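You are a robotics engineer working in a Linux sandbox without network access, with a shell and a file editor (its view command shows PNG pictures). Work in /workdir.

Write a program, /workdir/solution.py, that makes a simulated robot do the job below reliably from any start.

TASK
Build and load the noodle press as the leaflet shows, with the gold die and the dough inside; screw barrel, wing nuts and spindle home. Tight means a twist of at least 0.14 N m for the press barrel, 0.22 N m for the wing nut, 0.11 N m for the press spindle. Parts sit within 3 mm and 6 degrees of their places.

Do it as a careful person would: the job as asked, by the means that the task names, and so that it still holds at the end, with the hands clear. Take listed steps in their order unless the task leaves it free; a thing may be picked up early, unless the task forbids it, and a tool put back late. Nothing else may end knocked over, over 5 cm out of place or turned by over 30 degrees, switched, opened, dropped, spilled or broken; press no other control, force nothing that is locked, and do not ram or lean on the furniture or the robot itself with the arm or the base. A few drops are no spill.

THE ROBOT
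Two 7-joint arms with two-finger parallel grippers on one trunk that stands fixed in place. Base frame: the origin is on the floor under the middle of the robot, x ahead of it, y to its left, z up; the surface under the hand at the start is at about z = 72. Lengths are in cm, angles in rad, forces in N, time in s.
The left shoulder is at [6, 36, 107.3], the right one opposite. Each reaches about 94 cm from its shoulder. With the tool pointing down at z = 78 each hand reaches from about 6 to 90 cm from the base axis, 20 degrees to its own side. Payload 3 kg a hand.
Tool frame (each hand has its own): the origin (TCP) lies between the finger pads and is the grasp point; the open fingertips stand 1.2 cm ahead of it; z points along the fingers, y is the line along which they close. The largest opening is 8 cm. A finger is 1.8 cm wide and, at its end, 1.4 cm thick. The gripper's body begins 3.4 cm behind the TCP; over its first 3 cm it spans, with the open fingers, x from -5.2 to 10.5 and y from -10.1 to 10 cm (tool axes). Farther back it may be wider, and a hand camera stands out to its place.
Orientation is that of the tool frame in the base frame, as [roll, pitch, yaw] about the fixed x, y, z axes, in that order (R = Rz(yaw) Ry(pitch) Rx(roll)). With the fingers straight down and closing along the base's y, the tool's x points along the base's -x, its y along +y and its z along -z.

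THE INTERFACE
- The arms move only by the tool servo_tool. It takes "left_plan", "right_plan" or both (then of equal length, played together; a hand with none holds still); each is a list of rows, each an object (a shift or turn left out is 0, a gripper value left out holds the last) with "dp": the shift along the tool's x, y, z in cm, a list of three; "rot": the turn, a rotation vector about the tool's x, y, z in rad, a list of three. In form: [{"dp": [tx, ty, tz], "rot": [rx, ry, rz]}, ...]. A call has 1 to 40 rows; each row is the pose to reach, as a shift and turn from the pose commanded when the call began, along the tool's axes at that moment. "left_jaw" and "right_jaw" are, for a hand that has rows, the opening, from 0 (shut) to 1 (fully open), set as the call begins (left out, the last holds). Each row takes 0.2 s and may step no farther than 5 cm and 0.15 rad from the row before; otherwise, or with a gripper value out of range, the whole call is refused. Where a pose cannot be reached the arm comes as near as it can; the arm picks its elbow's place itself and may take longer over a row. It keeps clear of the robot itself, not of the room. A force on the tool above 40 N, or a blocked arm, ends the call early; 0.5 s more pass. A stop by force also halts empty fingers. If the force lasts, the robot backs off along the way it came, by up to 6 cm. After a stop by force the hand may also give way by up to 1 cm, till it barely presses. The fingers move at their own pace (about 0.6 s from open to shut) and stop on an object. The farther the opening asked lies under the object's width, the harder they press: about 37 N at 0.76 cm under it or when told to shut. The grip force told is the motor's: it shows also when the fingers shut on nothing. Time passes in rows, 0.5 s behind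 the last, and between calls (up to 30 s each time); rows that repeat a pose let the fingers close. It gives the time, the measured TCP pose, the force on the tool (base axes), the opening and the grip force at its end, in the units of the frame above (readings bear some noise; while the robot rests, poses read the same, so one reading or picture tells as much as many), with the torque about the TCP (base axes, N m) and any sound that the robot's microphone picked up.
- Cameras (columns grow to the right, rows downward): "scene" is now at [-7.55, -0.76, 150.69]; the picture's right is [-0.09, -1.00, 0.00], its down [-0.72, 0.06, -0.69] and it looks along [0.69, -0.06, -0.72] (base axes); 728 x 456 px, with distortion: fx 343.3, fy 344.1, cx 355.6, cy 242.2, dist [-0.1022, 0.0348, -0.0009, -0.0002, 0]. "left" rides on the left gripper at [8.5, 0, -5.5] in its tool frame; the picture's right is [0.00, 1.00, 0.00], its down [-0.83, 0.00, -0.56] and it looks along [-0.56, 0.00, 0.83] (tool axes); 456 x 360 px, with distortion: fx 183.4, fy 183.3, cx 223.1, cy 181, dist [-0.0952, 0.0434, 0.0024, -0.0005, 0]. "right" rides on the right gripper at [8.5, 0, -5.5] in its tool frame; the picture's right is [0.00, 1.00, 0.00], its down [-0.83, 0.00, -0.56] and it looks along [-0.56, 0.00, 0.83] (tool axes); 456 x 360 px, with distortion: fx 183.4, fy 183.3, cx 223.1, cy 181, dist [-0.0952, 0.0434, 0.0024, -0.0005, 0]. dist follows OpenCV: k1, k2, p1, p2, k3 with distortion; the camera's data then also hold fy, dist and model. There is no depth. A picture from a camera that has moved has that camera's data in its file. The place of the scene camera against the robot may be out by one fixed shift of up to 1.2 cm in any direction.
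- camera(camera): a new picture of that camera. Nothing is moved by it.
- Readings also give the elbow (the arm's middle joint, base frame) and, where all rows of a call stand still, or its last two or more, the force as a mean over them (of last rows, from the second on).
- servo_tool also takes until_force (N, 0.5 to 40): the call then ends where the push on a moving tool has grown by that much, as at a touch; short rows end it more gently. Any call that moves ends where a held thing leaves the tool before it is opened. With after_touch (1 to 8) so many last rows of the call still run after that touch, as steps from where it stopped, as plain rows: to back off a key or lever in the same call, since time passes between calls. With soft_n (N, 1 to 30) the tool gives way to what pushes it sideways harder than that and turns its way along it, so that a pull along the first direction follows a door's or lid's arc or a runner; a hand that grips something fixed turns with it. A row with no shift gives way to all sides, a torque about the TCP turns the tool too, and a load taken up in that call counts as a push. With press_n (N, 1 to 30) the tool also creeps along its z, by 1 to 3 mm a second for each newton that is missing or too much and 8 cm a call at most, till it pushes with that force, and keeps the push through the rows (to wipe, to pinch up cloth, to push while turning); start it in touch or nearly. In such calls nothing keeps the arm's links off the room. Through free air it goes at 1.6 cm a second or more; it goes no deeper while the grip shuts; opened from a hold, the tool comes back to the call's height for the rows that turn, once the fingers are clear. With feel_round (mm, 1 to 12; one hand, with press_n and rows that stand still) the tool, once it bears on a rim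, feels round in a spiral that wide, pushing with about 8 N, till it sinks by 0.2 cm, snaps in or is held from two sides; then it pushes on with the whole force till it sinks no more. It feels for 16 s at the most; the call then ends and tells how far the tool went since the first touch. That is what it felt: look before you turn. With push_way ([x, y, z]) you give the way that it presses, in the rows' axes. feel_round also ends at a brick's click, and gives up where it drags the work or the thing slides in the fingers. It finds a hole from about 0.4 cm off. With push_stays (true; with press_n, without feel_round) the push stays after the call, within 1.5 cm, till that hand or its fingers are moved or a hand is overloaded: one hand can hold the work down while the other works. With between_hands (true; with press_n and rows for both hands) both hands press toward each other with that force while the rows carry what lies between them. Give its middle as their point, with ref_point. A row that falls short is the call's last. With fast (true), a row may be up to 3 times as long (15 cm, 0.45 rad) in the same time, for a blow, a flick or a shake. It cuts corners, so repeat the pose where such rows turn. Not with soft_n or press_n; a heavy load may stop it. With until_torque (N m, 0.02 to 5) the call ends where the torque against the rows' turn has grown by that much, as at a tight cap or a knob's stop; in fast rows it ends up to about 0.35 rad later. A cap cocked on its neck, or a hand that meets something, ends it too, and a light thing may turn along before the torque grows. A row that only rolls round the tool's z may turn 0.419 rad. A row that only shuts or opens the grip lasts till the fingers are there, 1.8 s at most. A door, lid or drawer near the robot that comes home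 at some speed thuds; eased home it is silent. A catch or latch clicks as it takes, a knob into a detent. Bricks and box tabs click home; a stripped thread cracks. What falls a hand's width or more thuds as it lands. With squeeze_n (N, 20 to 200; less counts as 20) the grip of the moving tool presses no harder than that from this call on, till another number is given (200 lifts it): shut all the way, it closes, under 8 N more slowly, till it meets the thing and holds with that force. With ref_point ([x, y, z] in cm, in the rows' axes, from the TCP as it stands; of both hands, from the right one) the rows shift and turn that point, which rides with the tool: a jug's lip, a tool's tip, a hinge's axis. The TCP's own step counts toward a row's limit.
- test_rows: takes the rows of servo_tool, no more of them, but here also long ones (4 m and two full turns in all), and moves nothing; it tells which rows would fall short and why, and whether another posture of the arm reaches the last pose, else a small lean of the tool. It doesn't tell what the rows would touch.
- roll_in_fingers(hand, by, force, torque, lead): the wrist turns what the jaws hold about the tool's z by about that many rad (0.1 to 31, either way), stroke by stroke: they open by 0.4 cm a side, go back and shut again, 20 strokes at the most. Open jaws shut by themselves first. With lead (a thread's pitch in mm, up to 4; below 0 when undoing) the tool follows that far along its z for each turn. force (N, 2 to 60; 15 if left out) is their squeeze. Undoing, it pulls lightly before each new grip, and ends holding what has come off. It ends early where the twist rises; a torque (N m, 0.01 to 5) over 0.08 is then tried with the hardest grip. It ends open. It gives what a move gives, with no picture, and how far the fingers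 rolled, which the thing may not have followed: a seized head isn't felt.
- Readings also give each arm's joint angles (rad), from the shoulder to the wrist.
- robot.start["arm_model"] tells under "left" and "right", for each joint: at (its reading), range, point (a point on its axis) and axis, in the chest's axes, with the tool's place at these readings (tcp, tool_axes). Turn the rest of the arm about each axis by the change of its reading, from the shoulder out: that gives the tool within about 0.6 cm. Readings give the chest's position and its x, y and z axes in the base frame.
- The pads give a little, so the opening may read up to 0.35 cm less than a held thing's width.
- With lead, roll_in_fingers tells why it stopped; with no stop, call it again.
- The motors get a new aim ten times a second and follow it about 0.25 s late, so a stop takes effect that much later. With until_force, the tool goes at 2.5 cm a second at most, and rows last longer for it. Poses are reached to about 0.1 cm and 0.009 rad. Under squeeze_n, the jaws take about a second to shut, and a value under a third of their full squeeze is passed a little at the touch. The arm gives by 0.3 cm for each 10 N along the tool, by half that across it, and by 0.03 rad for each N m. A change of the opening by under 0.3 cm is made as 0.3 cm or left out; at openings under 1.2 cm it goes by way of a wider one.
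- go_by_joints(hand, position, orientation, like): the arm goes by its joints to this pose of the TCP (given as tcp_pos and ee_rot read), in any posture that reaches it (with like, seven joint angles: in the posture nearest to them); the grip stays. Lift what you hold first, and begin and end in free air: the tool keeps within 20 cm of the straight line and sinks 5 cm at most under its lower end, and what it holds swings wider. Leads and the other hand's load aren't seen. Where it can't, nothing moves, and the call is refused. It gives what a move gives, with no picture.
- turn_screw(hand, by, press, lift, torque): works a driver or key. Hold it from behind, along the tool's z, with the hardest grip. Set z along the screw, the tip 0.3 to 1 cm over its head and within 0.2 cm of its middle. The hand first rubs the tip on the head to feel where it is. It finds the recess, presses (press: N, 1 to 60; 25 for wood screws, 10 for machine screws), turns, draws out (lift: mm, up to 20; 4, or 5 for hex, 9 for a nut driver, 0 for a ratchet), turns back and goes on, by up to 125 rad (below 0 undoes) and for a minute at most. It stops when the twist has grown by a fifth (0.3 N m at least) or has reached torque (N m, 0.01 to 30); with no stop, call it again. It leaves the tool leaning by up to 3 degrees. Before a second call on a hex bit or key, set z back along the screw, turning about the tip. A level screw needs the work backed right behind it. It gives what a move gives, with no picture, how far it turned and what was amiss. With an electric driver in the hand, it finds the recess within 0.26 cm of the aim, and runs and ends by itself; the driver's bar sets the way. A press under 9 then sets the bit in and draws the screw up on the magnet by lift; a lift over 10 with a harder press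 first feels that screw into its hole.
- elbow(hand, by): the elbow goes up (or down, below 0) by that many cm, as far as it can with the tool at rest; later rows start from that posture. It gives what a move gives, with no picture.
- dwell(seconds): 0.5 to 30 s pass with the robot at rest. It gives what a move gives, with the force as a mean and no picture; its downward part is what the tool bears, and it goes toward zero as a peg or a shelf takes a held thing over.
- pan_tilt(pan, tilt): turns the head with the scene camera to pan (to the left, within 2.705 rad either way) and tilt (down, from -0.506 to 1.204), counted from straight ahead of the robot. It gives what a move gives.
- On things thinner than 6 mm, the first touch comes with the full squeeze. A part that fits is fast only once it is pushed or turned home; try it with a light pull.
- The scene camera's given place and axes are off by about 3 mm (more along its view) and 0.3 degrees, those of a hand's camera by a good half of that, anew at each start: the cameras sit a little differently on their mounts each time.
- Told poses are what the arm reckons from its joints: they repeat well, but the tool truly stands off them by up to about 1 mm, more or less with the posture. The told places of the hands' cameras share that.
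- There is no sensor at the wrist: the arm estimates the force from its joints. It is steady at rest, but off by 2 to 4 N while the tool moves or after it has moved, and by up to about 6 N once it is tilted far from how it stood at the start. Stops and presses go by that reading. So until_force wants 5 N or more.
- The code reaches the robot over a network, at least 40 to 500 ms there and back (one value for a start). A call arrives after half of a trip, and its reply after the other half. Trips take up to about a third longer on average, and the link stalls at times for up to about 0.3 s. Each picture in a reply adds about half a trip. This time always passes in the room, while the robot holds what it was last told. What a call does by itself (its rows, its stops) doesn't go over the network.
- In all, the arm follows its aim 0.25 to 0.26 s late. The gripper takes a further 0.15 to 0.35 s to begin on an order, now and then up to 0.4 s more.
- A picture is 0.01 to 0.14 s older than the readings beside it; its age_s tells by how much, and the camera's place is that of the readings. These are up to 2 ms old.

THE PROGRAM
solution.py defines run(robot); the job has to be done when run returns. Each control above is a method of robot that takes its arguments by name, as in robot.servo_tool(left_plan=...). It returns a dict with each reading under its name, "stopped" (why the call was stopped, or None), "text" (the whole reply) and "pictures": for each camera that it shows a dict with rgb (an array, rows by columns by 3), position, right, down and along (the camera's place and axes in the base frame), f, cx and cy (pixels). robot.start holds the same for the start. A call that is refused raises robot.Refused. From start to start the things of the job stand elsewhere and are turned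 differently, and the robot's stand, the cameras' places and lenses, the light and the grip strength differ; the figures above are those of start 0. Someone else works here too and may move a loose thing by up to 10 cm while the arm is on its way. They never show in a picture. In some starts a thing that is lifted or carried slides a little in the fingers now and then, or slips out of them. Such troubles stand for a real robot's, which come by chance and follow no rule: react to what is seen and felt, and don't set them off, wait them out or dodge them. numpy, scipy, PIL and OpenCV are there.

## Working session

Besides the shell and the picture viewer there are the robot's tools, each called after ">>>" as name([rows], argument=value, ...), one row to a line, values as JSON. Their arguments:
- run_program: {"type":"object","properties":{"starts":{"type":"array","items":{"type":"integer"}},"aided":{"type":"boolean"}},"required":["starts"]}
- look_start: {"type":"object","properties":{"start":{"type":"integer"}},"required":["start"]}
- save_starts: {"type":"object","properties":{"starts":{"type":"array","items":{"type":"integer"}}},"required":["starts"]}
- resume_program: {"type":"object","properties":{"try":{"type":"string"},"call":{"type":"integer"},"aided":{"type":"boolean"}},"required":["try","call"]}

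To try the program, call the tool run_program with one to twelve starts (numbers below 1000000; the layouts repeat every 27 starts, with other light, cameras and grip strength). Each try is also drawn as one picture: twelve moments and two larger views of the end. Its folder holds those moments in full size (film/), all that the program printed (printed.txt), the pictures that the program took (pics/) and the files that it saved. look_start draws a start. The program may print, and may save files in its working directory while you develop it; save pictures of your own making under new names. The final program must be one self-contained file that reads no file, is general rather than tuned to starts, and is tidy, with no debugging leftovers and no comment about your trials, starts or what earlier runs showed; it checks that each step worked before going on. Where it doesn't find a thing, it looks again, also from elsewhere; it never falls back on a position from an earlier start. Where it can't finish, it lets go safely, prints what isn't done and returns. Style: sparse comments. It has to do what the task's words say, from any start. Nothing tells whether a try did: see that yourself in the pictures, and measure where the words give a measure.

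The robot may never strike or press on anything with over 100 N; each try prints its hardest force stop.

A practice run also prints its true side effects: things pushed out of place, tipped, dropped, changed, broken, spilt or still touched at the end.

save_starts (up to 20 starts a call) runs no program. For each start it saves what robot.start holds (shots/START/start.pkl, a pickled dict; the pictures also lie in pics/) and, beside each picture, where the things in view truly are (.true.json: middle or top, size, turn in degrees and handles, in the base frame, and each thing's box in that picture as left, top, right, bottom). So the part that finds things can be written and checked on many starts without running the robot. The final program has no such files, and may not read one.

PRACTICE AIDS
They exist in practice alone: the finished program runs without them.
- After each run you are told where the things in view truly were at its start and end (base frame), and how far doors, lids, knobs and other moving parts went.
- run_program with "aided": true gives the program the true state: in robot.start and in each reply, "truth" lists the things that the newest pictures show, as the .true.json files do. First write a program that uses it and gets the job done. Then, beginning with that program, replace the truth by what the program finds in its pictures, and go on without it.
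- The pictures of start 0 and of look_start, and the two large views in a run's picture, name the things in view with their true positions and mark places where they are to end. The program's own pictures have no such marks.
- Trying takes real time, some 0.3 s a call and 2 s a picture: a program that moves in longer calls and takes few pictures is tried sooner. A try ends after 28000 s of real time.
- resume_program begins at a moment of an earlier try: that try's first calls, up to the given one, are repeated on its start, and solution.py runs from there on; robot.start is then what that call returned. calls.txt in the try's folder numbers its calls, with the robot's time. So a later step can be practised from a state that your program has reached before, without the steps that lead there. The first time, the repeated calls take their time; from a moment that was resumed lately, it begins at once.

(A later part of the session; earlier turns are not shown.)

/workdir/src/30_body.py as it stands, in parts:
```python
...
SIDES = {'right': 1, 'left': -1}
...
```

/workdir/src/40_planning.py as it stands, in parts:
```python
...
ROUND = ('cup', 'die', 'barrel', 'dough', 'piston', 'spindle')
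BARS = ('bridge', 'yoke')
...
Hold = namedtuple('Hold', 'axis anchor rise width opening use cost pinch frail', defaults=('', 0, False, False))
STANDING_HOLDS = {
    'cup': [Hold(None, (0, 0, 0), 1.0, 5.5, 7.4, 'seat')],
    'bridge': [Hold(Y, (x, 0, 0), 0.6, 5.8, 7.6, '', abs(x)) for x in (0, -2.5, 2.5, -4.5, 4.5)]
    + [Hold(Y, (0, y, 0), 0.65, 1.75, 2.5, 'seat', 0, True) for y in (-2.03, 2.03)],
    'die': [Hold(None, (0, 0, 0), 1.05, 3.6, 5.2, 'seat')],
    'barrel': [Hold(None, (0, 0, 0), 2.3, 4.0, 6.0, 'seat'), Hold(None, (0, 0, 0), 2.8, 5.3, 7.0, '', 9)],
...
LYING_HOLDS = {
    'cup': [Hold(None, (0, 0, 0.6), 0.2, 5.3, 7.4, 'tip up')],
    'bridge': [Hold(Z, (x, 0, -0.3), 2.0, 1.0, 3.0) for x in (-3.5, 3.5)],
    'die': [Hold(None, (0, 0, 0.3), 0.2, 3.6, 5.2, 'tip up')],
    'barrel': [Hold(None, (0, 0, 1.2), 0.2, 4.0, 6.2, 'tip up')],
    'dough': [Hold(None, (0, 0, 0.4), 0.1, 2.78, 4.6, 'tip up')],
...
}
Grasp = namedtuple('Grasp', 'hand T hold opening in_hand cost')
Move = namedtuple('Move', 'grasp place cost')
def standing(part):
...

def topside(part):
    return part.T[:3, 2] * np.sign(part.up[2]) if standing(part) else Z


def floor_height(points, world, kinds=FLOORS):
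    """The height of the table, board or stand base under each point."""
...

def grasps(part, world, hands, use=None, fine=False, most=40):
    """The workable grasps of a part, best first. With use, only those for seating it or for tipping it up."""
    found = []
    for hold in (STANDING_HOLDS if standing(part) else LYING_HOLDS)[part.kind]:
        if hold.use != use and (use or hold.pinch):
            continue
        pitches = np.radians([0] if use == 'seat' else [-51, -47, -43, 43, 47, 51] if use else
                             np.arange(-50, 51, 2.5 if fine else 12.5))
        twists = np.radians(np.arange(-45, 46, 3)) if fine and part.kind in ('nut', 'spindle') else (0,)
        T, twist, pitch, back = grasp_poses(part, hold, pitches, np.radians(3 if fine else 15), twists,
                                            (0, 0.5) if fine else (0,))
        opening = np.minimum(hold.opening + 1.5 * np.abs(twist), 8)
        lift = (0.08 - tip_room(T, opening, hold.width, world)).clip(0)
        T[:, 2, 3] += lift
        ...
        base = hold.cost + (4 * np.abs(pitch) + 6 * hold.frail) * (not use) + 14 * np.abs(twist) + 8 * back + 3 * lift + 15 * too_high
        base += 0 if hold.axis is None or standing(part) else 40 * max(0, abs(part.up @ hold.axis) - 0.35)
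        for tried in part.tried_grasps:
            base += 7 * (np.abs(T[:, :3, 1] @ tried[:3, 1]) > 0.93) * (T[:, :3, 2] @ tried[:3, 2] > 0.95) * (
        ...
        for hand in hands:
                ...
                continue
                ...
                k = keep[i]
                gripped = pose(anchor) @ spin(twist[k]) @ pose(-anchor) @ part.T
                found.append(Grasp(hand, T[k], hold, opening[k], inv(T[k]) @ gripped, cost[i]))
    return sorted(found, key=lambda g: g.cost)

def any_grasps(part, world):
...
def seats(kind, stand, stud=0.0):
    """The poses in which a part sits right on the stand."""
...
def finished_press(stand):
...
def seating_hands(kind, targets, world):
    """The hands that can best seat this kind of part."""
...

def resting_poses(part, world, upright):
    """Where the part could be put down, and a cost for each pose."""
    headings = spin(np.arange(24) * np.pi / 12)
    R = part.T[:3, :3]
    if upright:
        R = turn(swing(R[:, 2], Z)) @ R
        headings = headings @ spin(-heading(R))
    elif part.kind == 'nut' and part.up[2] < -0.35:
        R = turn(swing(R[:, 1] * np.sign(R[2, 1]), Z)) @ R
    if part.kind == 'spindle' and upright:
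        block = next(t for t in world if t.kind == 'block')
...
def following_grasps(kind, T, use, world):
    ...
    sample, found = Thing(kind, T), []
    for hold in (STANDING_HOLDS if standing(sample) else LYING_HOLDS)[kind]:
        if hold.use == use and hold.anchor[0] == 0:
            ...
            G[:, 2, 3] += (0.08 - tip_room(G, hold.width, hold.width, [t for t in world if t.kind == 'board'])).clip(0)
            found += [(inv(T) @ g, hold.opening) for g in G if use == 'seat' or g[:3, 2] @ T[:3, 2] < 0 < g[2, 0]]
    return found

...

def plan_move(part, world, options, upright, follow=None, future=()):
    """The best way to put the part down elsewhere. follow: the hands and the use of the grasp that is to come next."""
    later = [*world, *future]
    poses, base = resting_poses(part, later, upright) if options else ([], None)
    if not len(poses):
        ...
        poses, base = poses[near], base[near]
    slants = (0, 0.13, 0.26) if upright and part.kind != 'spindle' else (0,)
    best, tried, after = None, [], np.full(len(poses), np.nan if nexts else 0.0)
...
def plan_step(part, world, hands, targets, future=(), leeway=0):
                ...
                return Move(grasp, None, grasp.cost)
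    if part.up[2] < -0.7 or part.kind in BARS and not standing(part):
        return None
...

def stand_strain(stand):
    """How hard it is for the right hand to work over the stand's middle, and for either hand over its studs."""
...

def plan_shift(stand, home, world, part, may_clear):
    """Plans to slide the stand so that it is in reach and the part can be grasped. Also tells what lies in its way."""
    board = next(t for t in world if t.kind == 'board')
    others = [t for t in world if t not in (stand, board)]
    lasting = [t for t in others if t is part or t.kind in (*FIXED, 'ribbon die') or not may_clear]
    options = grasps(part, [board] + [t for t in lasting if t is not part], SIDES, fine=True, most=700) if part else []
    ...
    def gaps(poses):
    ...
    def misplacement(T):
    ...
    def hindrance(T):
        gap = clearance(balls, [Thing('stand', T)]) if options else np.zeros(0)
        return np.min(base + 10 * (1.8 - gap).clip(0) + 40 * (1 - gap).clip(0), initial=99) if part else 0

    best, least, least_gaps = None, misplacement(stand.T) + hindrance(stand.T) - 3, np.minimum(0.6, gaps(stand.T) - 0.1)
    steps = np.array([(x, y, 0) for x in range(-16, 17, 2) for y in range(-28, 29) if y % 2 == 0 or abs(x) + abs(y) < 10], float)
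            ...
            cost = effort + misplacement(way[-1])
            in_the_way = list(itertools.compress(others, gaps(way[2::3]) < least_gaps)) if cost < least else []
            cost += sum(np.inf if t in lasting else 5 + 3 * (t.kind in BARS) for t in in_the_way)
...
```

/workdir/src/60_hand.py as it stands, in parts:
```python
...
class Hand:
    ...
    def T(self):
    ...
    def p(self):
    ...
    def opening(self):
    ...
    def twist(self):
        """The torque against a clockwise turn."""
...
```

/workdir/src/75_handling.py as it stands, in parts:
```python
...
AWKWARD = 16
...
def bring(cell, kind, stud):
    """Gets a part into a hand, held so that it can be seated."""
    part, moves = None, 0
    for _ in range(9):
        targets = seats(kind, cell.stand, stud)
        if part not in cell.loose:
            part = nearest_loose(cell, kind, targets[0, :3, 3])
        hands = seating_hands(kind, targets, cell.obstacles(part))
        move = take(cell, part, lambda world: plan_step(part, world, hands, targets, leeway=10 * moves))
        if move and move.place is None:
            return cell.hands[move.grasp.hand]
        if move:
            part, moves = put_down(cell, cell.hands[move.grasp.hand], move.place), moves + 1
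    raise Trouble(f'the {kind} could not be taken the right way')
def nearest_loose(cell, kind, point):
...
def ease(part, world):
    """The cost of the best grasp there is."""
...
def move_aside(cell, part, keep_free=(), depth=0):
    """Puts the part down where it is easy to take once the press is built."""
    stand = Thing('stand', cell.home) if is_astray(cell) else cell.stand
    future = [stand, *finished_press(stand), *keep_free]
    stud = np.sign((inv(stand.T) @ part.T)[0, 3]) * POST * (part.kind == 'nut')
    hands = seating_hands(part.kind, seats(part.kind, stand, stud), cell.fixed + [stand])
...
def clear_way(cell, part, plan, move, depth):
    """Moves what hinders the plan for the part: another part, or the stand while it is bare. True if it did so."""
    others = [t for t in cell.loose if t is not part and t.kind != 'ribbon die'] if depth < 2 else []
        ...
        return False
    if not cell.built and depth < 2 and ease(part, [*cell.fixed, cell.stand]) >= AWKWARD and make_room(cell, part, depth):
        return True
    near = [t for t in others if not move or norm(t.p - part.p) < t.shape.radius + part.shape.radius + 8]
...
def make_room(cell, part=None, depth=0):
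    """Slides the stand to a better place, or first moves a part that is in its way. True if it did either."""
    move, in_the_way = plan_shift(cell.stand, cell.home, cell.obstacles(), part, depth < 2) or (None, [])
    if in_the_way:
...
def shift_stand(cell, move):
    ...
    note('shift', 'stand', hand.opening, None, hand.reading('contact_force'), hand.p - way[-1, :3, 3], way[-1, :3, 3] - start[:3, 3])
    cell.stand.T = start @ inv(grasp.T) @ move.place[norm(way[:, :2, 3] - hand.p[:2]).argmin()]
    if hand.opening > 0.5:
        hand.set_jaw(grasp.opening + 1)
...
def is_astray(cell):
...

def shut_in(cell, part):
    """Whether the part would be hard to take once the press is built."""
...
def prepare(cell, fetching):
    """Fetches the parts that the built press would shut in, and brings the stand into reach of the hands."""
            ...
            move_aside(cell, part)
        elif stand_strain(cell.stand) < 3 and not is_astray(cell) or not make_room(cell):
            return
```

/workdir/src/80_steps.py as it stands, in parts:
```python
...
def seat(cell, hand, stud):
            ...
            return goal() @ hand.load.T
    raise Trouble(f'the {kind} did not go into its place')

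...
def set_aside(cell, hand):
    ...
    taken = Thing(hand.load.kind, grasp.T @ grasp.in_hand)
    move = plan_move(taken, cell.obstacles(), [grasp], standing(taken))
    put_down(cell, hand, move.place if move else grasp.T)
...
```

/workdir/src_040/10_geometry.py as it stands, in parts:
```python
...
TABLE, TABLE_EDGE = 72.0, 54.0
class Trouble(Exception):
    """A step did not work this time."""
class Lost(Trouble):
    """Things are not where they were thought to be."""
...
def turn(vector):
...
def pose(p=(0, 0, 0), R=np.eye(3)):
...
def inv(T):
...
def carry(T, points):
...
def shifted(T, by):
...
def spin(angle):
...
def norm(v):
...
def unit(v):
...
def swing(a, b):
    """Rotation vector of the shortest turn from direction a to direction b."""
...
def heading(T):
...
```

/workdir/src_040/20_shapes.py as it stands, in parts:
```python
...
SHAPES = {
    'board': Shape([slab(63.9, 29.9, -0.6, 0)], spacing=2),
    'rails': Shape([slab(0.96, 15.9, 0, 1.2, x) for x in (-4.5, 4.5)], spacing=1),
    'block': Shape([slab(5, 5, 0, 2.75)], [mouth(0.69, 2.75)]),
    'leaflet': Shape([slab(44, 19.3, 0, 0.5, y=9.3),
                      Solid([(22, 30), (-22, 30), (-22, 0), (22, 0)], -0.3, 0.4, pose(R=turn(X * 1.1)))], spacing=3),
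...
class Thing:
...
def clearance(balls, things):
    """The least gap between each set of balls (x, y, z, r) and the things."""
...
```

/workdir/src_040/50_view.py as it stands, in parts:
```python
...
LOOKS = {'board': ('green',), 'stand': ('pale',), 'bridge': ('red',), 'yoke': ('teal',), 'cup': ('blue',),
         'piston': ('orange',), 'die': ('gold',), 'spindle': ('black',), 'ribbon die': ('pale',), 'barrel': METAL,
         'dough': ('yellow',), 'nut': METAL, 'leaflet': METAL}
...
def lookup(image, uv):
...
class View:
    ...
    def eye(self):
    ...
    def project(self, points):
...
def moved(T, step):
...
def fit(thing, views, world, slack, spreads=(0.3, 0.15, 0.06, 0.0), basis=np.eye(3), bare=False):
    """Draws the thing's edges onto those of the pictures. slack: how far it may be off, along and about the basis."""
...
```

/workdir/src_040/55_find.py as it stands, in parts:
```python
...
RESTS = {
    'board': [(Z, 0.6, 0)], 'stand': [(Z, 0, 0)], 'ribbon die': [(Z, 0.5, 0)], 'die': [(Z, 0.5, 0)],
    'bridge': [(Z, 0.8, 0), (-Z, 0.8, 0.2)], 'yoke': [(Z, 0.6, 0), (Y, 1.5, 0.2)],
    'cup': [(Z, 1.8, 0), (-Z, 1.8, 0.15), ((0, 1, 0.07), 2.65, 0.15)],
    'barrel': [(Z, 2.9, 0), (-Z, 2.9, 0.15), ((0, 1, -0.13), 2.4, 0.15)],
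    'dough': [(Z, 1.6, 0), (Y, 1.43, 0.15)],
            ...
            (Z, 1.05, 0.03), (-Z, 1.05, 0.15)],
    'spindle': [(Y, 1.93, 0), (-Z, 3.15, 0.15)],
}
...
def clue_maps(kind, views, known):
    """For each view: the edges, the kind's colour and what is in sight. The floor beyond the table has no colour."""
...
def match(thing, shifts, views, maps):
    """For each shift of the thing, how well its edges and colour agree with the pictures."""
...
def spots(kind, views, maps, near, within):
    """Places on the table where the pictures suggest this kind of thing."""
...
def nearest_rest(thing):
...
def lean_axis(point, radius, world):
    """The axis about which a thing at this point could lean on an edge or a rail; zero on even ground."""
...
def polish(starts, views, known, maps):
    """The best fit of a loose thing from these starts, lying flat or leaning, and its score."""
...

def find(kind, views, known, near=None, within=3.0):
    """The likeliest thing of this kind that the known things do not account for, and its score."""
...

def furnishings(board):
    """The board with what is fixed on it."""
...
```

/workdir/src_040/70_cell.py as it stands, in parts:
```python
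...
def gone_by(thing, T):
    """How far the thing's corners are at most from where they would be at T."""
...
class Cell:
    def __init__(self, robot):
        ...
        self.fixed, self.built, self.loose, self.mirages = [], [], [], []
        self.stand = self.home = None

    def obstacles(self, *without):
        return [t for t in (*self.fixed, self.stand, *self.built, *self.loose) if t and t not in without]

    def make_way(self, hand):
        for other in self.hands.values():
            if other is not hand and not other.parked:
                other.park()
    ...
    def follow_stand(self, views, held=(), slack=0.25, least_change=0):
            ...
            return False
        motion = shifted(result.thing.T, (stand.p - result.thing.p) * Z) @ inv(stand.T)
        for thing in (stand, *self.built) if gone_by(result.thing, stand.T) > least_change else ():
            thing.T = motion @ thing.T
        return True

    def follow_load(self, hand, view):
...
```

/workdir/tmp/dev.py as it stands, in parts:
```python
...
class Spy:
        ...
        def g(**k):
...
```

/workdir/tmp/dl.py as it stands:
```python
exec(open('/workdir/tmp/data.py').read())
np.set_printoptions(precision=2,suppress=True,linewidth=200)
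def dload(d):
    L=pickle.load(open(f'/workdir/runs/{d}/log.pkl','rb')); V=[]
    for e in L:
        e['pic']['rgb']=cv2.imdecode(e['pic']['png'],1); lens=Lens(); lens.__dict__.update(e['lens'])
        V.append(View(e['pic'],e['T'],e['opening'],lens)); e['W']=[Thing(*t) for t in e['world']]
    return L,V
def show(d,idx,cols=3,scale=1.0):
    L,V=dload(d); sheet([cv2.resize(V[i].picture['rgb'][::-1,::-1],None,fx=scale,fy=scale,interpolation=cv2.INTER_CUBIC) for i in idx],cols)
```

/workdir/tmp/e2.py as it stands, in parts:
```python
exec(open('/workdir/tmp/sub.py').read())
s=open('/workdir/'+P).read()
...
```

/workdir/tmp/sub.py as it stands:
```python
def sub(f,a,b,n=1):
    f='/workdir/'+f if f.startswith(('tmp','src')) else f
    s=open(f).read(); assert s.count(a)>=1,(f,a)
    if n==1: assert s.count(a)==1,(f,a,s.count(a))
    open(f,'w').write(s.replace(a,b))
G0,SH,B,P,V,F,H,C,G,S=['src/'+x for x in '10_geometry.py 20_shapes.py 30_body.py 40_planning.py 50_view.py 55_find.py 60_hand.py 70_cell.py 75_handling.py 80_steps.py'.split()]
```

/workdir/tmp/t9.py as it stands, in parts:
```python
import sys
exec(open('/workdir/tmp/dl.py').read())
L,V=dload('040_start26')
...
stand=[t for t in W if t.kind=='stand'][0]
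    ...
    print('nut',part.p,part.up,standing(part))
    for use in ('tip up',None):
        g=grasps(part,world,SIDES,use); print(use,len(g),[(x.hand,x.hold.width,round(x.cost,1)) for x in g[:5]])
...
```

```bash
cd /workdir && cat > tmp/e3.py <<'EOF'
exec(open('/workdir/tmp/sub.py').read())
sub(P,"in_the_way = list(itertools.compress(others, gaps(way[2::3]) < least_gaps)) if cost < least else []",
"""margins = np.minimum(0.6 + 0.03 * norm(way[-1] - stand.T)[:2].sum(), first_gaps - 0.1)
            in_the_way = list(itertools.compress(others, gaps(way[2::3]) < margins)) if cost < least else []""".replace("0.03 * norm(way[-1] - stand.T)[:2].sum()","0.03 * norm(way[-1, :3, 3] - stand.p)"))
sub(P,"best, least, least_gaps = None, misplacement(stand.T) + hindrance(stand.T) - 3, np.minimum(0.6, gaps(stand.T) - 0.1)","best, least, first_gaps = None, misplacement(stand.T) + hindrance(stand.T) - 3, gaps(stand.T)")
sub(G,'''    stand = Thing('stand', cell.home) if is_astray(cell) else cell.stand
    future = [stand, *finished_press(stand), *keep_free]
''','''    stand = building_site(cell)
    future = [stand, *finished_press(stand), *keep_free]
''')
sub(G,'''    stand = Thing('stand', cell.home) if is_astray(cell) else cell.stand
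''','''    stand = building_site(cell)
''')
sub(G,'''def shut_in(cell, part):''','''def building_site(cell):
    return Thing('stand', cell.home if is_astray(cell) else cell.stand.T)


def shut_in(cell, part):''')
# E
sub(P,"'tip up'","'tip'",0)
sub(P,'''Grasp = namedtuple''','''UPENDED_HOLDS = {
    'cup': [Hold(None, (0, 0, -0.8), 0.2, 5.2, 7.4, 'tip')],
    'barrel': [Hold(None, (0, 0, -2.1), 0.1, 5.3, 7.2, 'tip')],
    'piston': [Hold(None, (0, 0, -0.9), 0.1, 3.2, 4.8, 'tip')],
    'nut': [Hold(X, (0, 0, 0.55), 0.3, 3.8, 5.2, 'tip')],
    'spindle': [Hold(None, (0, 0, -0.6), 0.0, 1.0, 3.4, 'tip')],
}
Grasp = namedtuple''')
sub(P,'''def topside(part):''','''def upended(part):
    return part.up[2] < -0.7


def on_both_wings(part):
    return part.kind == 'nut' and -0.7 <= part.up[2] < -0.35


def holds(part):
    return (UPENDED_HOLDS if upended(part) else STANDING_HOLDS if standing(part) else LYING_HOLDS).get(part.kind, [])


def topside(part):''')
sub(P,"for hold in (STANDING_HOLDS if standing(part) else LYING_HOLDS)[part.kind]:","for hold in holds(part):")
sub(P,"for hold in (STANDING_HOLDS if standing(sample) else LYING_HOLDS)[kind]:","for hold in holds(sample):")
sub(P,'''        pitches = np.radians([0] if use == 'seat' else [-51, -47, -43, 43, 47, 51] if use else
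                             np.arange(-50, 51, 2.5 if fine else 12.5))
''','''        slopes = np.array([28, 35, 42] if upended(part) else [43, 47, 51])
        pitches = np.radians([0] if use == 'seat' else np.r_[-slopes, slopes] if use else np.arange(-50, 51, 2.5 if fine else 12.5))
''')
sub(P,"((use != 'tip') | (T[:, :3, 2] @ part.T[:3, 2] < 0)))","((use != 'tip' or upended(part)) | (T[:, :3, 2] @ part.T[:3, 2] < 0)))")
sub(P,"        base += 0 if hold.axis is None or standing(part) else 40 * max(0, abs(part.up @ hold.axis) - 0.35)\n",
"        base += 0 if hold.axis is None or standing(part) else 20 * max(0, abs(part.up @ hold.axis) - 0.35)\n")
sub(P,'''                gripped = pose(anchor) @ spin(twist[k]) @ pose(-anchor) @ part.T
                found.append(Grasp(hand, T[k], hold, opening[k], inv(T[k]) @ gripped, cost[i]))
''','''                found.append(Grasp(hand, T[k], hold, opening[k], inv(T[k]) @ gripped(part, hold, T[k], twist[k]), cost[i]))
''')
sub(P,'''def grasps(part, world''','''def gripped(part, hold, T, twist):
    """The part's pose once the shutting fingers have squared it up. An upended part's y is counted toward the hand."""
    anchor, axis = carry(part.T, np.array([hold.anchor], float))[0], part.T[:3, 2]
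    squared = swing(axis, T[:3, 1] * np.sign(axis @ T[:3, 1])) if hold.axis is Z and part.kind == 'nut' else twist * Z
    held = pose(anchor, turn(squared)) @ pose(-anchor) @ part.T
    x, y, _ = -T[:3, 2] @ held[:3, :3]
    return held @ spin(-np.arctan2(x, y) * (upended(part) and np.hypot(x, y) > 0.1))


def grasps(part, world''')
sub(P,"With use, only those for seating it or for tipping it up.","With use, only those for seating it or for tipping it.")
sub(P,'''def resting_poses(part, world, upright):
    """Where the part could be put down, and a cost for each pose."""
    headings = spin(np.arange(24) * np.pi / 12)
    R = part.T[:3, :3]
    if upright:
        R = turn(swing(R[:, 2], Z)) @ R
        headings = headings @ spin(-heading(R))
    elif part.kind == 'nut' and part.up[2] < -0.35:
        R = turn(swing(R[:, 1] * np.sign(R[2, 1]), Z)) @ R
''','''def resting_poses(part, world, up):
    """Where the part could be put down with this axis of its own upward, and a cost for each pose."""
    headings, R, upright = spin(np.arange(24) * np.pi / 12), turn(swing(up, Z)), up[2] == 1
    R = R if upright else spin(heading(part.T @ pose(R=R.T)))[:3, :3] @ R
''')
sub(P,'''if use == 'seat' or g[:3, 2] @ T[:3, 2] < 0 < g[2, 0]]''','''
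                      if use == 'seat' or g[2, 0] > 0 and (upended(sample) or g[:3, 2] @ T[:3, 2] < 0)]''')
sub(P,"for g in G \n","for g in G\n")
sub(P,"def plan_move(part, world, options, upright, follow=None, future=()):","def plan_move(part, world, options, up, follow=None, future=()):")
sub(P,'''    later = [*world, *future]
    poses, base = resting_poses(part, later, upright) if options else ([], None)''','''    later, upright = [*world, *future], up[2] == 1
    poses, base = resting_poses(part, later, up) if options else ([], None)''')
sub(P,"slants = (0, 0.13, 0.26) if upright and part.kind != 'spindle' else (0,)","slants = (0, 0.13, 0.26) if upright and part.kind != 'spindle' or up @ part.up < 0.5 and not upright else (0,)")
s=open('/workdir/'+P).read()
a=s.index("    if part.up[2] < -0.7 or part.kind in BARS and not standing(part):"); b=s.index('def stand_strain')
s=s[:a]+'''    if part.kind in BARS and part.up[2] <= 0.7:
        return None
    if part.kind == 'spindle':
        hands = ['right' if next(t for t in world if t.kind == 'block').p[1] < 0 else 'left']
    if part.up[2] > 0.7:
        ups, use = [Z], 'seat'
    else:
        up, use = (Y, 'tip') if upended(part) else (Z, 'seat')
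        move = plan_move(part, world, grasps(part, world, SIDES, 'tip'), up, (hands, use), future)
        if move and move.cost < 30 + leeway:
            return move
        ups, use = [np.array([0.34, 0.94 * np.sign(part.up[1]), 0])] * on_both_wings(part) + [-Z if upended(part) else part.up], 'tip'
    options = any_grasps(part, world)
    moves = (plan_move(part, world, options, up, (next_hands, use), future) for up in ups for next_hands in (hands, list(SIDES)))
    return next(filter(None, moves), None)


'''+s[b:]
open('/workdir/'+P,'w').write(s)
sub(S,"plan_move(taken, cell.obstacles(), [grasp], standing(taken))","plan_move(taken, cell.obstacles(), [grasp], Z if taken.up[2] > 0.7 else taken.up)")
sub(F,"'spindle': [(Y, 1.93, 0), (-Z, 3.15, 0.15)],","'spindle': [(Y, 1.93, 0), ((0, 0.957, 0.29), 1.4, 0.08), (-Z, 3.15, 0.12)],")
EOF
python3 tmp/e3.py && grep -n "tip up" src/*.py; cat tmp/t9.py | head -30; export OMP_NUM_THREADS=1 OPENBLAS_NUM_THREADS=1; (python3 tmp/droptest.py nut piston > tmp/p1.txt 2>&1 & python3 tmp/droptest.py spindle barrel yoke > tmp/p2.txt 2>&1; wait); cat tmp/p1.txt tmp/p2.txt
```

```text
import sys
exec(open('/workdir/tmp/dl.py').read())
L,V=dload('040_start26')
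W=L[62]['W']
for t in W: print(t.kind,t.p,t.up)
nuts=[t for t in W if t.kind=='nut']
stand=[t for t in W if t.kind=='stand'][0]
for part in nuts:
    world=[t for t in W if t is not part]
    print('nut',part.p,part.up,standing(part))
    for use in ('tip up',None):
        g=grasps(part,world,SIDES,use); print(use,len(g),[(x.hand,x.hold.width,round(x.cost,1)) for x in g[:5]])
    g=any_grasps(part,world); print(len(g),[(x.hand,x.hold.width,round(x.cost,1)) for x in g[:5]])
    for stud in (-7,7):
        targets=seats('nut',stand,stud); hands=seating_hands('nut',targets,world)
        m=plan_step(part,world,hands,targets); print(stud,hands,m and (m.cost,m.grasp.hold,m.place[:3,3]))
/workdir/tmp/droptest.py:27: RuntimeWarning: invalid value encountered in arccos
  out.append((m.cost if m else -1,'(%.0f,%.0f)t%.0f'%(d[0],d[1],np.degrees(np.arccos(t.up[2])))))
piston 106s none: 19 ['(-10,1)t109', '(-11,-0)t109', '(10,-7)t0', '(11,7)t180', '(12,6)t109', '(13,-11)t180', '(13,1)t109', '(14,-8)t0', '(14,8)t109', '(2,-5)t180', '(3,-4)t180', '(5,-4)t0', '(5,6)t109', '(5,9)t0', '(7,-10)t109', '(7,1)t0', '(9,-10)t109', '(9,4)t0', '(9,8)t109'] hard: []
Traceback (most recent call last):
  File "/workdir/tmp/droptest.py", line 25, in <module>
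    m=plan_step(t,world,hands,targets)
  File "/workdir/src/40_planning.py", line 322, in plan_step
    ups, use = [np.array([0.34, 0.94 * np.sign(part.up[1]), 0])] * on_both_wings(part) + [-Z if upended(part) else part.up], 'tip'
               ~~~~~~~~~~~~~~~~~~~~~~~~~~~~~~~~~~~~~~~~~~~~~~~~~~^~~~~~~~~~~~~~~~~~~~~
TypeError: can't multiply sequence by non-int of type 'numpy.bool'
/workdir/tmp/droptest.py:27: RuntimeWarning: invalid value encountered in arccos
  out.append((m.cost if m else -1,'(%.0f,%.0f)t%.0f'%(d[0],d[1],np.degrees(np.arccos(t.up[2])))))
barrel 44s none: 19 ['(-1,-16)t97', '(-10,1)t97', '(-11,-0)t97', '(-4,-16)t97', '(11,7)t180', '(12,6)t97', '(13,1)tnan', '(13,8)tnan', '(14,-8)t0', '(14,8)t97', '(5,-4)t0', '(5,10)t97', '(5,3)t0', '(5,6)t97', '(7,-10)t97', '(9,-10)t97', '(9,4)t0', '(9,5)t180', '(9,8)t97'] hard: []
yoke 31s none: 24 ['(-0,-12)t90', '(-10,-14)t90', '(-10,10)t90', '(-3,-3)t90', '(-4,9)t90', '(-5,-11)t90', '(-7,4)t90', '(-9,-11)t90', '(-9,3)t90', '(1,-9)t90', '(13,-5)t0', '(13,1)t90', '(14,-3)t90', '(3,14)t90', '(5,-12)t90', '(5,-15)t90', '(5,-8)t90', '(7,-7)t90', '(7,1)t0', '(8,-15)t90', '(9,-1)t0', '(9,-10)t90', '(9,4)t0', '(9,5)t90'] hard: []
spindle 151s none: 13 ['(10,-7)t90', '(13,-11)t90', '(13,1)t180', '(13,8)t90', '(14,-8)t90', '(14,8)t180', '(5,-4)t90', '(5,-8)t180', '(5,3)t180', '(5,6)t180', '(6,6)t73', '(6,9)t73', '(9,8)t180'] hard: []
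```

```bash
cd /workdir && cat > tmp/e4.py <<'EOF'
exec(open('/workdir/tmp/sub.py').read())
sub(P,"return part.kind == 'nut' and -0.7 <= part.up[2] < -0.35","return bool(part.kind == 'nut' and -0.7 <= part.up[2] < -0.35)")
# shifting a partly built press
sub(P,'''def plan_shift(stand, home, world, part, may_clear):
    """Plans to slide the stand so that it is in reach and the part can be grasped. Also tells what lies in its way."""
    board = next(t for t in world if t.kind == 'board')
    others = [t for t in world if t not in (stand, board)]
''','''def plan_shift(press, home, world, part, may_clear):
    """Plans to slide the stand so that it is in reach and the part can be grasped. Also tells what lies in its way."""
    stand, board = press[0], next(t for t in world if t.kind == 'board')
    others = [t for t in world if t not in (*press, board)]
''')
sub(P,"gap = clearance(balls, [Thing('stand', T)]) if options else np.zeros(0)","gap = clearance(balls, [Thing(t.kind, T @ inv(stand.T) @ t.T) for t in press]) if options else np.zeros(0)")
sub(G,"plan_shift(cell.stand, cell.home,","plan_shift(cell.press, cell.home,")
sub(G,"    cell.stand.T = start @ inv(grasp.T) @ move.place[norm(way[:, :2, 3] - hand.p[:2]).argmin()]\n",
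"    cell.put_stand(way[norm(way[:, :2, 3] - hand.p[:2]).argmin()] @ grasp.in_hand)\n    cell.settled = False\n")
sub(G,'''    if not cell.built and depth < 2 and ease(part, [*cell.fixed, cell.stand]) >= AWKWARD and make_room(cell, part, depth):
''','''    posts_free = all(t.kind != 'yoke' for t in cell.built) and all(t.p[2] < 78 for t in cell.loose)
    if posts_free and depth < 2 and ease(part, cell.fixed + cell.press) >= AWKWARD + 12 * bool(cell.built) and make_room(cell, part, depth):
''')
sub(G,'"""Moves what hinders the plan for the part: another part, or the stand while it is bare. True if it did so."""','"""Moves what hinders the plan for the part: another part or the stand. True if it did so."""')
sub(G,'''        elif stand_strain(cell.stand) < 3 and not is_astray(cell) or not make_room(cell):
            return
''','''        elif stand_strain(cell.stand) < 3 and not is_astray(cell) or not make_room(cell):
            break
    cell.settled = True
''')
sub(G,'''        targets = seats(kind, cell.stand, stud)
        if part not in cell.loose:
            part = nearest_loose(cell, kind, targets[0, :3, 3])
        hands = seating_hands(kind, targets, cell.obstacles(part))
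''','''        targets = seats(kind, cell.stand, stud)
        if part not in cell.loose:
            part = nearest_loose(cell, kind, targets[0, :3, 3])
        if not cell.settled:
            move_aside(cell, part)
            prepare(cell, False)
            continue
        hands = seating_hands(kind, targets, cell.obstacles(part))
''')
sub(G,"    part, moves = None, 0\n    for _ in range(9):","    part, moves = None, 0\n    for _ in range(12):")
sub(C,'''        self.stand = self.home = None

''','''        self.stand = self.home = None
        self.settled = True

    @property
    def press(self):
        return [self.stand, *self.built]

''')
sub(C,'''        motion = shifted(result.thing.T, (stand.p - result.thing.p) * Z) @ inv(stand.T)
        for thing in (stand, *self.built) if gone_by(result.thing, stand.T) > least_change else ():
            thing.T = motion @ thing.T
        return True
''','''        if gone_by(result.thing, stand.T) > least_change:
            self.put_stand(result.thing.T)
        return True

    def put_stand(self, T):
        motion = pose([*T[:2, 3], self.stand.p[2]]) @ spin(heading(T)) @ inv(self.stand.T)
        for thing in self.press:
            thing.T = motion @ thing.T
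''')
sub(S,"    raise Trouble(f'the {kind} did not go into its place')","    raise Lost(f'the {kind} did not go into its place')")
# G
s=open('/workdir/'+F).read()
a=s.index('def find(kind'); b=s.index('def furnishings')
s=s[:a]+'''def softened(views, maps, step):
    """The maps blurred for a search in steps of this length."""
    blurs = [0.35 * step * v.picture['f'] / (v.eye[2] - TABLE) for v in views]
    return [cv2.GaussianBlur(m, (0, 0), b) * np.float32([np.hypot(1, b / 2)] * 2 + [1, 1]) for m, b in zip(maps, blurs)]


def attitudes(kind, up):
    """A thing of this kind with this axis of its own upward, turned every way that looks different."""
    on_end = abs(up[2]) == 1
    count = 2 if on_end and kind in (*ROUND, 'ribbon die') else 48 if SHAPES[kind].radius > 6 else 20
    return spin(-np.arange(count // (1 + on_end)) * 2 * np.pi / count) @ pose(R=turn(swing(unit(np.array(up, float)), Z)))


def find(kind, views, known, near=None, within=3.0):
    """The likeliest thing of this kind that the known things do not account for, and its score."""
    maps, radius, trials = clue_maps(kind, views, known), SHAPES[kind].radius, []
    steps = np.linspace(-1, 1, 9) * (0.9 + 0.25 * radius)
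    around = np.array(list(itertools.product(steps, steps, (0, 0.7, 1.3) if kind in BARS else (0,))))
    soft = softened(views, maps, steps[1] - steps[0])
    for place, spot in enumerate(spots(kind, views, maps, near, within)):
        floor = floor_height(spot + around, known if radius < 6 else [t for t in known if t.kind == 'board'])
        shifts, axis = around + np.outer(floor - floor.min(), Z), lean_axis(spot, radius, known) * (radius < 6)
        for (up, height, against), lean in itertools.product(RESTS[kind], (0, 0.45) if axis.any() else (0,)):
            for T in attitudes(kind, up):
                thing = Thing(kind, pose(spot + (floor.min() + height) * Z, turn(axis * lean)) @ T)
                scores = match(thing, shifts, views, soft) - against / (1 + lean)
                trials.append((-scores.max(), (place, up[2], lean), Thing(kind, shifted(thing.T, shifts[scores.argmax()]))))
    trials.sort(key=lambda t: t[0])
    best_of_its_sort = {sort: thing for _, sort, thing in trials[::-1]}
    starts = [thing for _, _, thing in trials[:5]]
    starts += [thing for _, sort, thing in trials[5:] if best_of_its_sort[sort] is thing][:6]
    if radius > 6:
        starts = [fit(t, views, known, [2, 2, 0.3, 0.03, 0.03, 0.2], (0.08 * radius, 0.04 * radius)).thing for t in starts[:3]]
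    return polish(starts, views, known, maps) if starts else (None, 0)


def find_on_press(kind, views, known, press):
    """The likeliest thing of this kind that lies on the press or leans against it, and its score."""
    maps = clue_maps(kind, views, [t for t in known if t.kind == 'board' or set(LOOKS.get(t.kind, ())) & set(LOOKS[kind])])
    is_bar, trials, tried = kind in BARS, [], []
    step, middle = 0.9 if is_bar else 0.55, press[0].p + 12 * Z
    grid = carry(press[0].T, np.mgrid[-11:11:step, -7:7:step, 3:22:step].reshape(3, -1).T)
    gaps = clearance(np.c_[grid, np.full(len(grid), 3.0)][:, None], press) + 3
    grid, soft = grid[(gaps > -1.8) & (gaps < (5.9 if is_bar else 3.2))], softened(views, maps, 1.5 * step)
    grid = grid[np.argsort(-sum(lookup(m, v.project(grid)[:, None])[:, 0, 2] for v, m in zip(views, soft)))[:1200]]
    for (up, _, against), slope in itertools.product(RESTS[kind], (0, -0.3, 0.3, -0.65, 0.65) if is_bar else (0,)):
        for T in attitudes(kind, up):
            R = turn(slope * unit(np.cross(Z, T[:3, 0]))) @ T[:3, :3]
            scores = match(Thing(kind, pose(middle, R)), grid - middle, views, soft) - against / 2
            trials.append((scores.max(), pose(grid[scores.argmax()], R)))

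    def attempt(T):
        tilt = min(0.2, 1 / SHAPES[kind].radius)
        thing = fit(Thing(kind, T), views, known, [0.6, 0.6, 0.6, 0.2, 0.2, 0.2], (0.6, 0.3, 0.15, 0.06, 0.0)).thing
        gap = clearance(np.c_[carry(thing.T, thing.shape.hull), np.zeros(len(thing.shape.hull))][None], press)[0]
        tried.append((thing, match(thing, np.zeros((1, 3)), views, maps)[0] - nearest_rest(thing)[2] / 2 - 0.2 * max(0, gap - 0.8)))

    for _, T in sorted(trials, key=lambda t: -t[0])[:8]:
        attempt(T)
    for step in np.random.default_rng(0).normal(size=(12, 6)):
        attempt(moved(max(tried, key=lambda t: t[1])[0].T, step * np.repeat([0.3, min(0.25, 1 / SHAPES[kind].radius)], 3)))
    return max(tried, key=lambda t: t[1])


'''.replace("        tilt = min(0.2, 1 / SHAPES[kind].radius)\n","")+s[b:]
open('/workdir/'+F,'w').write(s)
EOF
python3 tmp/e4.py; cat tmp/dl.py; grep -n "yoke" runs/040_start7/log.txt | head -30 | cut -c1-200;  grep -n "yoke" runs/039_start8/log.txt | tail -22 | cut -c1-200
```

```text
exec(open('/workdir/tmp/data.py').read())
np.set_printoptions(precision=2,suppress=True,linewidth=200)
def dload(d):
    L=pickle.load(open(f'/workdir/runs/{d}/log.pkl','rb')); V=[]
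    for e in L:
        e['pic']['rgb']=cv2.imdecode(e['pic']['png'],1); lens=Lens(); lens.__dict__.update(e['lens'])
        V.append(View(e['pic'],e['T'],e['opening'],lens)); e['W']=[Thing(*t) for t in e['world']]
    return L,V
def show(d,idx,cols=3,scale=1.0):
    L,V=dload(d); sheet([cv2.resize(V[i].picture['rgb'][::-1,::-1],None,fx=scale,fy=scale,interpolation=cv2.INTER_CUBIC) for i in idx],cols)
3:  17 #18 v7 survey yoke 1.08 [65.2   4.12 73.1 ] t0 y-78.9 ERR [-0.1   0.02 -0.1 ] t0 y101
39: 164 #92 v27 again yoke 1.09 [65.21  4.1  73.12] t0 y-78.8 ERR [-0.09  0.   -0.08] t0 y101
154:== yoke at call 302
157: 572 #305 v65 look yoke 1.07 [65.33  4.09 73.11] t0 y-78.8 ERR [ 0.03 -0.01 -0.09] t0 y101
158: 574 #307 v66 both yoke 1.05 [65.34  4.12 73.18] t0 y-78.8 ERR [ 0.04  0.02 -0.02] t0 y101 1.06 1.04
159: 574 #307 v66 move yoke 0.10 [65.34  4.12 73.18] t0 y-78.8 right hold((0, 0, 0), 3.0, 'seat') False
160: 582 #310 v66 grip yoke 2.99 26.30 [0.01 0.   0.03]
163:!! yoke: the yoke slipped in the fingers
164: 587 #315 v67 lost yoke 1.06 [65.47  4.2  73.12] t0 y-78.5 ERR [ 0.07  0.   -0.08] t0 y102 [np.float64(1.0631874133113868), np.float64(0.9629596840941045), np.float64(0.963132587907357)]
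165:== yoke at call 315
166: 589 #317 v68 look yoke 1.08 [65.47  4.25 73.15] t0 y-78.5 ERR [ 0.07  0.05 -0.05] t0 y102
167: 592 #319 v69 both yoke 1.06 [65.44  4.25 73.17] t0 y-78.5 ERR [ 0.04  0.05 -0.03] t0 y102 1.07 1.04
168: 592 #319 v69 move yoke 0.02 [65.44  4.25 73.17] t0 y-78.5 right hold((0, 0, 0), 3.0, 'seat') False
169: 599 #322 v69 grip yoke 2.99 26.40 [-0.06 -0.03  0.02]
170: 604 #325 v70 held yoke 0.85 [ 76.5  -10.61  93.55] t0 y-91.2 ERR [-0.   -0.01  0.05] t0 y89 95.46 [ 0.01 -0.04 -0.04] 0.95
172: 608 #329 v70 lower yoke 2.71 [ 76.5  -10.66  91.51] t0 y-92.4 [2.1, 1.4, 1.8]
174: 615 #330 v70 felt yoke 1.84 [ 76.6  -10.17  90.64] t4 y-92.6 [0.14 0.57 1.84] [3.0, 2.0, 0.1]
175: 616 #331 v70 lower yoke 1.82 [ 76.61 -10.16  90.62] t3 y-92.6 [1.8, -0.5, 1.9]
177: 637 #332 v70 felt yoke -0.50 [ 76.01 -10.26  88.3 ] t4 y-97.0 [-0.59 -0.1  -0.5 ] [2.7, 0.8, 2.5]
179: 639 #335 v71 seated yoke 0.32 [ 76.82 -10.42  88.65] t3 y-88.9 ERR [ 0.82 -0.22  0.65] t8 y83 [-0.32 -0.12 -0.15]
181: 644 #339 v73 seated yoke 0.35 [ 76.84 -10.52  89.03] t1 y-88.6 ERR [ 0.84 -0.32  1.03] t8 y83 [-0.28 -0.23  0.23]
182: 644 #340 v74 lost yoke 0.62 [69.92 -9.55 74.52] t0 y-93.6 ERR [ -6.08   0.65 -13.48] t8 y83 [np.float64(0.623993967389104), np.float64(0.5649271136896087), np.float64(0.5754263857253274)]
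183:!! yoke: the yoke is not in its place
184:== yoke at call 341
186:!! yoke: the arm was stopped: stopped in row 2 (right hand): the force on the tool passed its limit at 51 N (the readings are from after the stop); the commanded pose is now the measured one
193: 675 #362 v82 again yoke 0.00
194: 675 #362 v82 survey yoke 0.28 [92.58 38.55 73.94] t0 y-16.7 ERR [ 17.08  48.65 -13.96] t9 y79
199: 715 #370 v84 closely yoke 0.00
204: 722 #376 v86 closely yoke 0.00
207: 733 #382 v88 closely yoke 0.43 [94.52 41.39 72.66] t0 y15.2 ERR [ 19.02  51.49 -15.24] t9 y79
349:1816 #653 v167 both yoke 0.85 [85.82 23.02 72.59] t0 y-85.3 ERR [-0.08 -0.08 -0.01] t180 y95
350:1816 #653 v167 move yoke 18.44 [85.82 23.02 72.59] t0 y-85.3 left hold((-2.5, 0, 0), 3.0, 'seat') [65.57 16.22 74.75]
351:1827 #656 v167 grip yoke 2.94 27.20 [ 0.02 -0.07  0.05]
352:1846 #665 v168 look yoke 1.06 [64.93 14.04 73.05] t0 y-86.8 ERR [-0.17  0.04 -0.15] t180 y94
353:1849 #667 v169 look yoke 1.06 [64.94 14.03 73.1 ] t0 y-86.9 ERR [-0.16  0.03 -0.1 ] t180 y94
354:1849 #667 v169 both yoke 1.06 [64.93 14.03 73.09] t0 y-86.9 ERR [-0.17  0.03 -0.11] t180 y94
355:1849 #667 v169 move yoke 0.13 [64.93 14.03 73.09] t0 y-86.9 right hold((0, 0, 0), 3.0, 'seat') False
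356:1860 #670 v169 grip yoke 2.99 26.80 [-0.05 -0.05 -0.  ]
357:1865 #673 v170 held yoke 0.79 [76.56 -2.07 93.57] t0 y-102.8 ERR [-0.14  0.03 -0.13] t180 y78 94.07 [ 0.05  0.05 -0.03] 0.92
359:1874 #677 v170 lower yoke -0.20 [76.63 -2.06 88.6 ] t1 y-102.5 [2.0, 0.3, -0.8]
361:1878 #680 v171 seated yoke 0.06 [75.67 -2.17 88.72] t2 y-102.4 ERR [-8.93  1.83 15.52] t180 y63 [-0.49 -0.29 -0.08]
363:1884 #684 v173 seated yoke -0.08 [76.33 -1.05 88.89] t1 y-102.8 ERR [-8.27  2.95 15.69] t180 y63 [0.71 0.09 0.09]
364:1884 #685 v174 lost yoke 0.43 [82.7  -5.29 75.16] t95 y-117.6 ERR [-1.9  -1.29  1.96] t180 y63 [np.float64(0.42807857871113864), np.float64(-0.004343672151871286), np.float64(-0.003009173094434741
365:1893 #689 v176 closely yoke 0.00
378:1925 #710 v184 survey yoke 0.63 [84.77 -3.96 72.88] t2 y-116.9 ERR [ 0.17  0.04 -0.32] t180 y63
379:!! yoke: the yoke is not in its place
384:1966 #728 v192 again yoke 0.60 [84.72 -3.95 72.9 ] t0 y-116.9 ERR [ 0.12  0.05 -0.3 ] t180 y63
385:== yoke at call 728
386:!! yoke: there is no way to take the yoke
387:== yoke at call 729
388:!! yoke: there is no way to take the yoke
389:!! Not done: yoke, nut, nut, spindle
```

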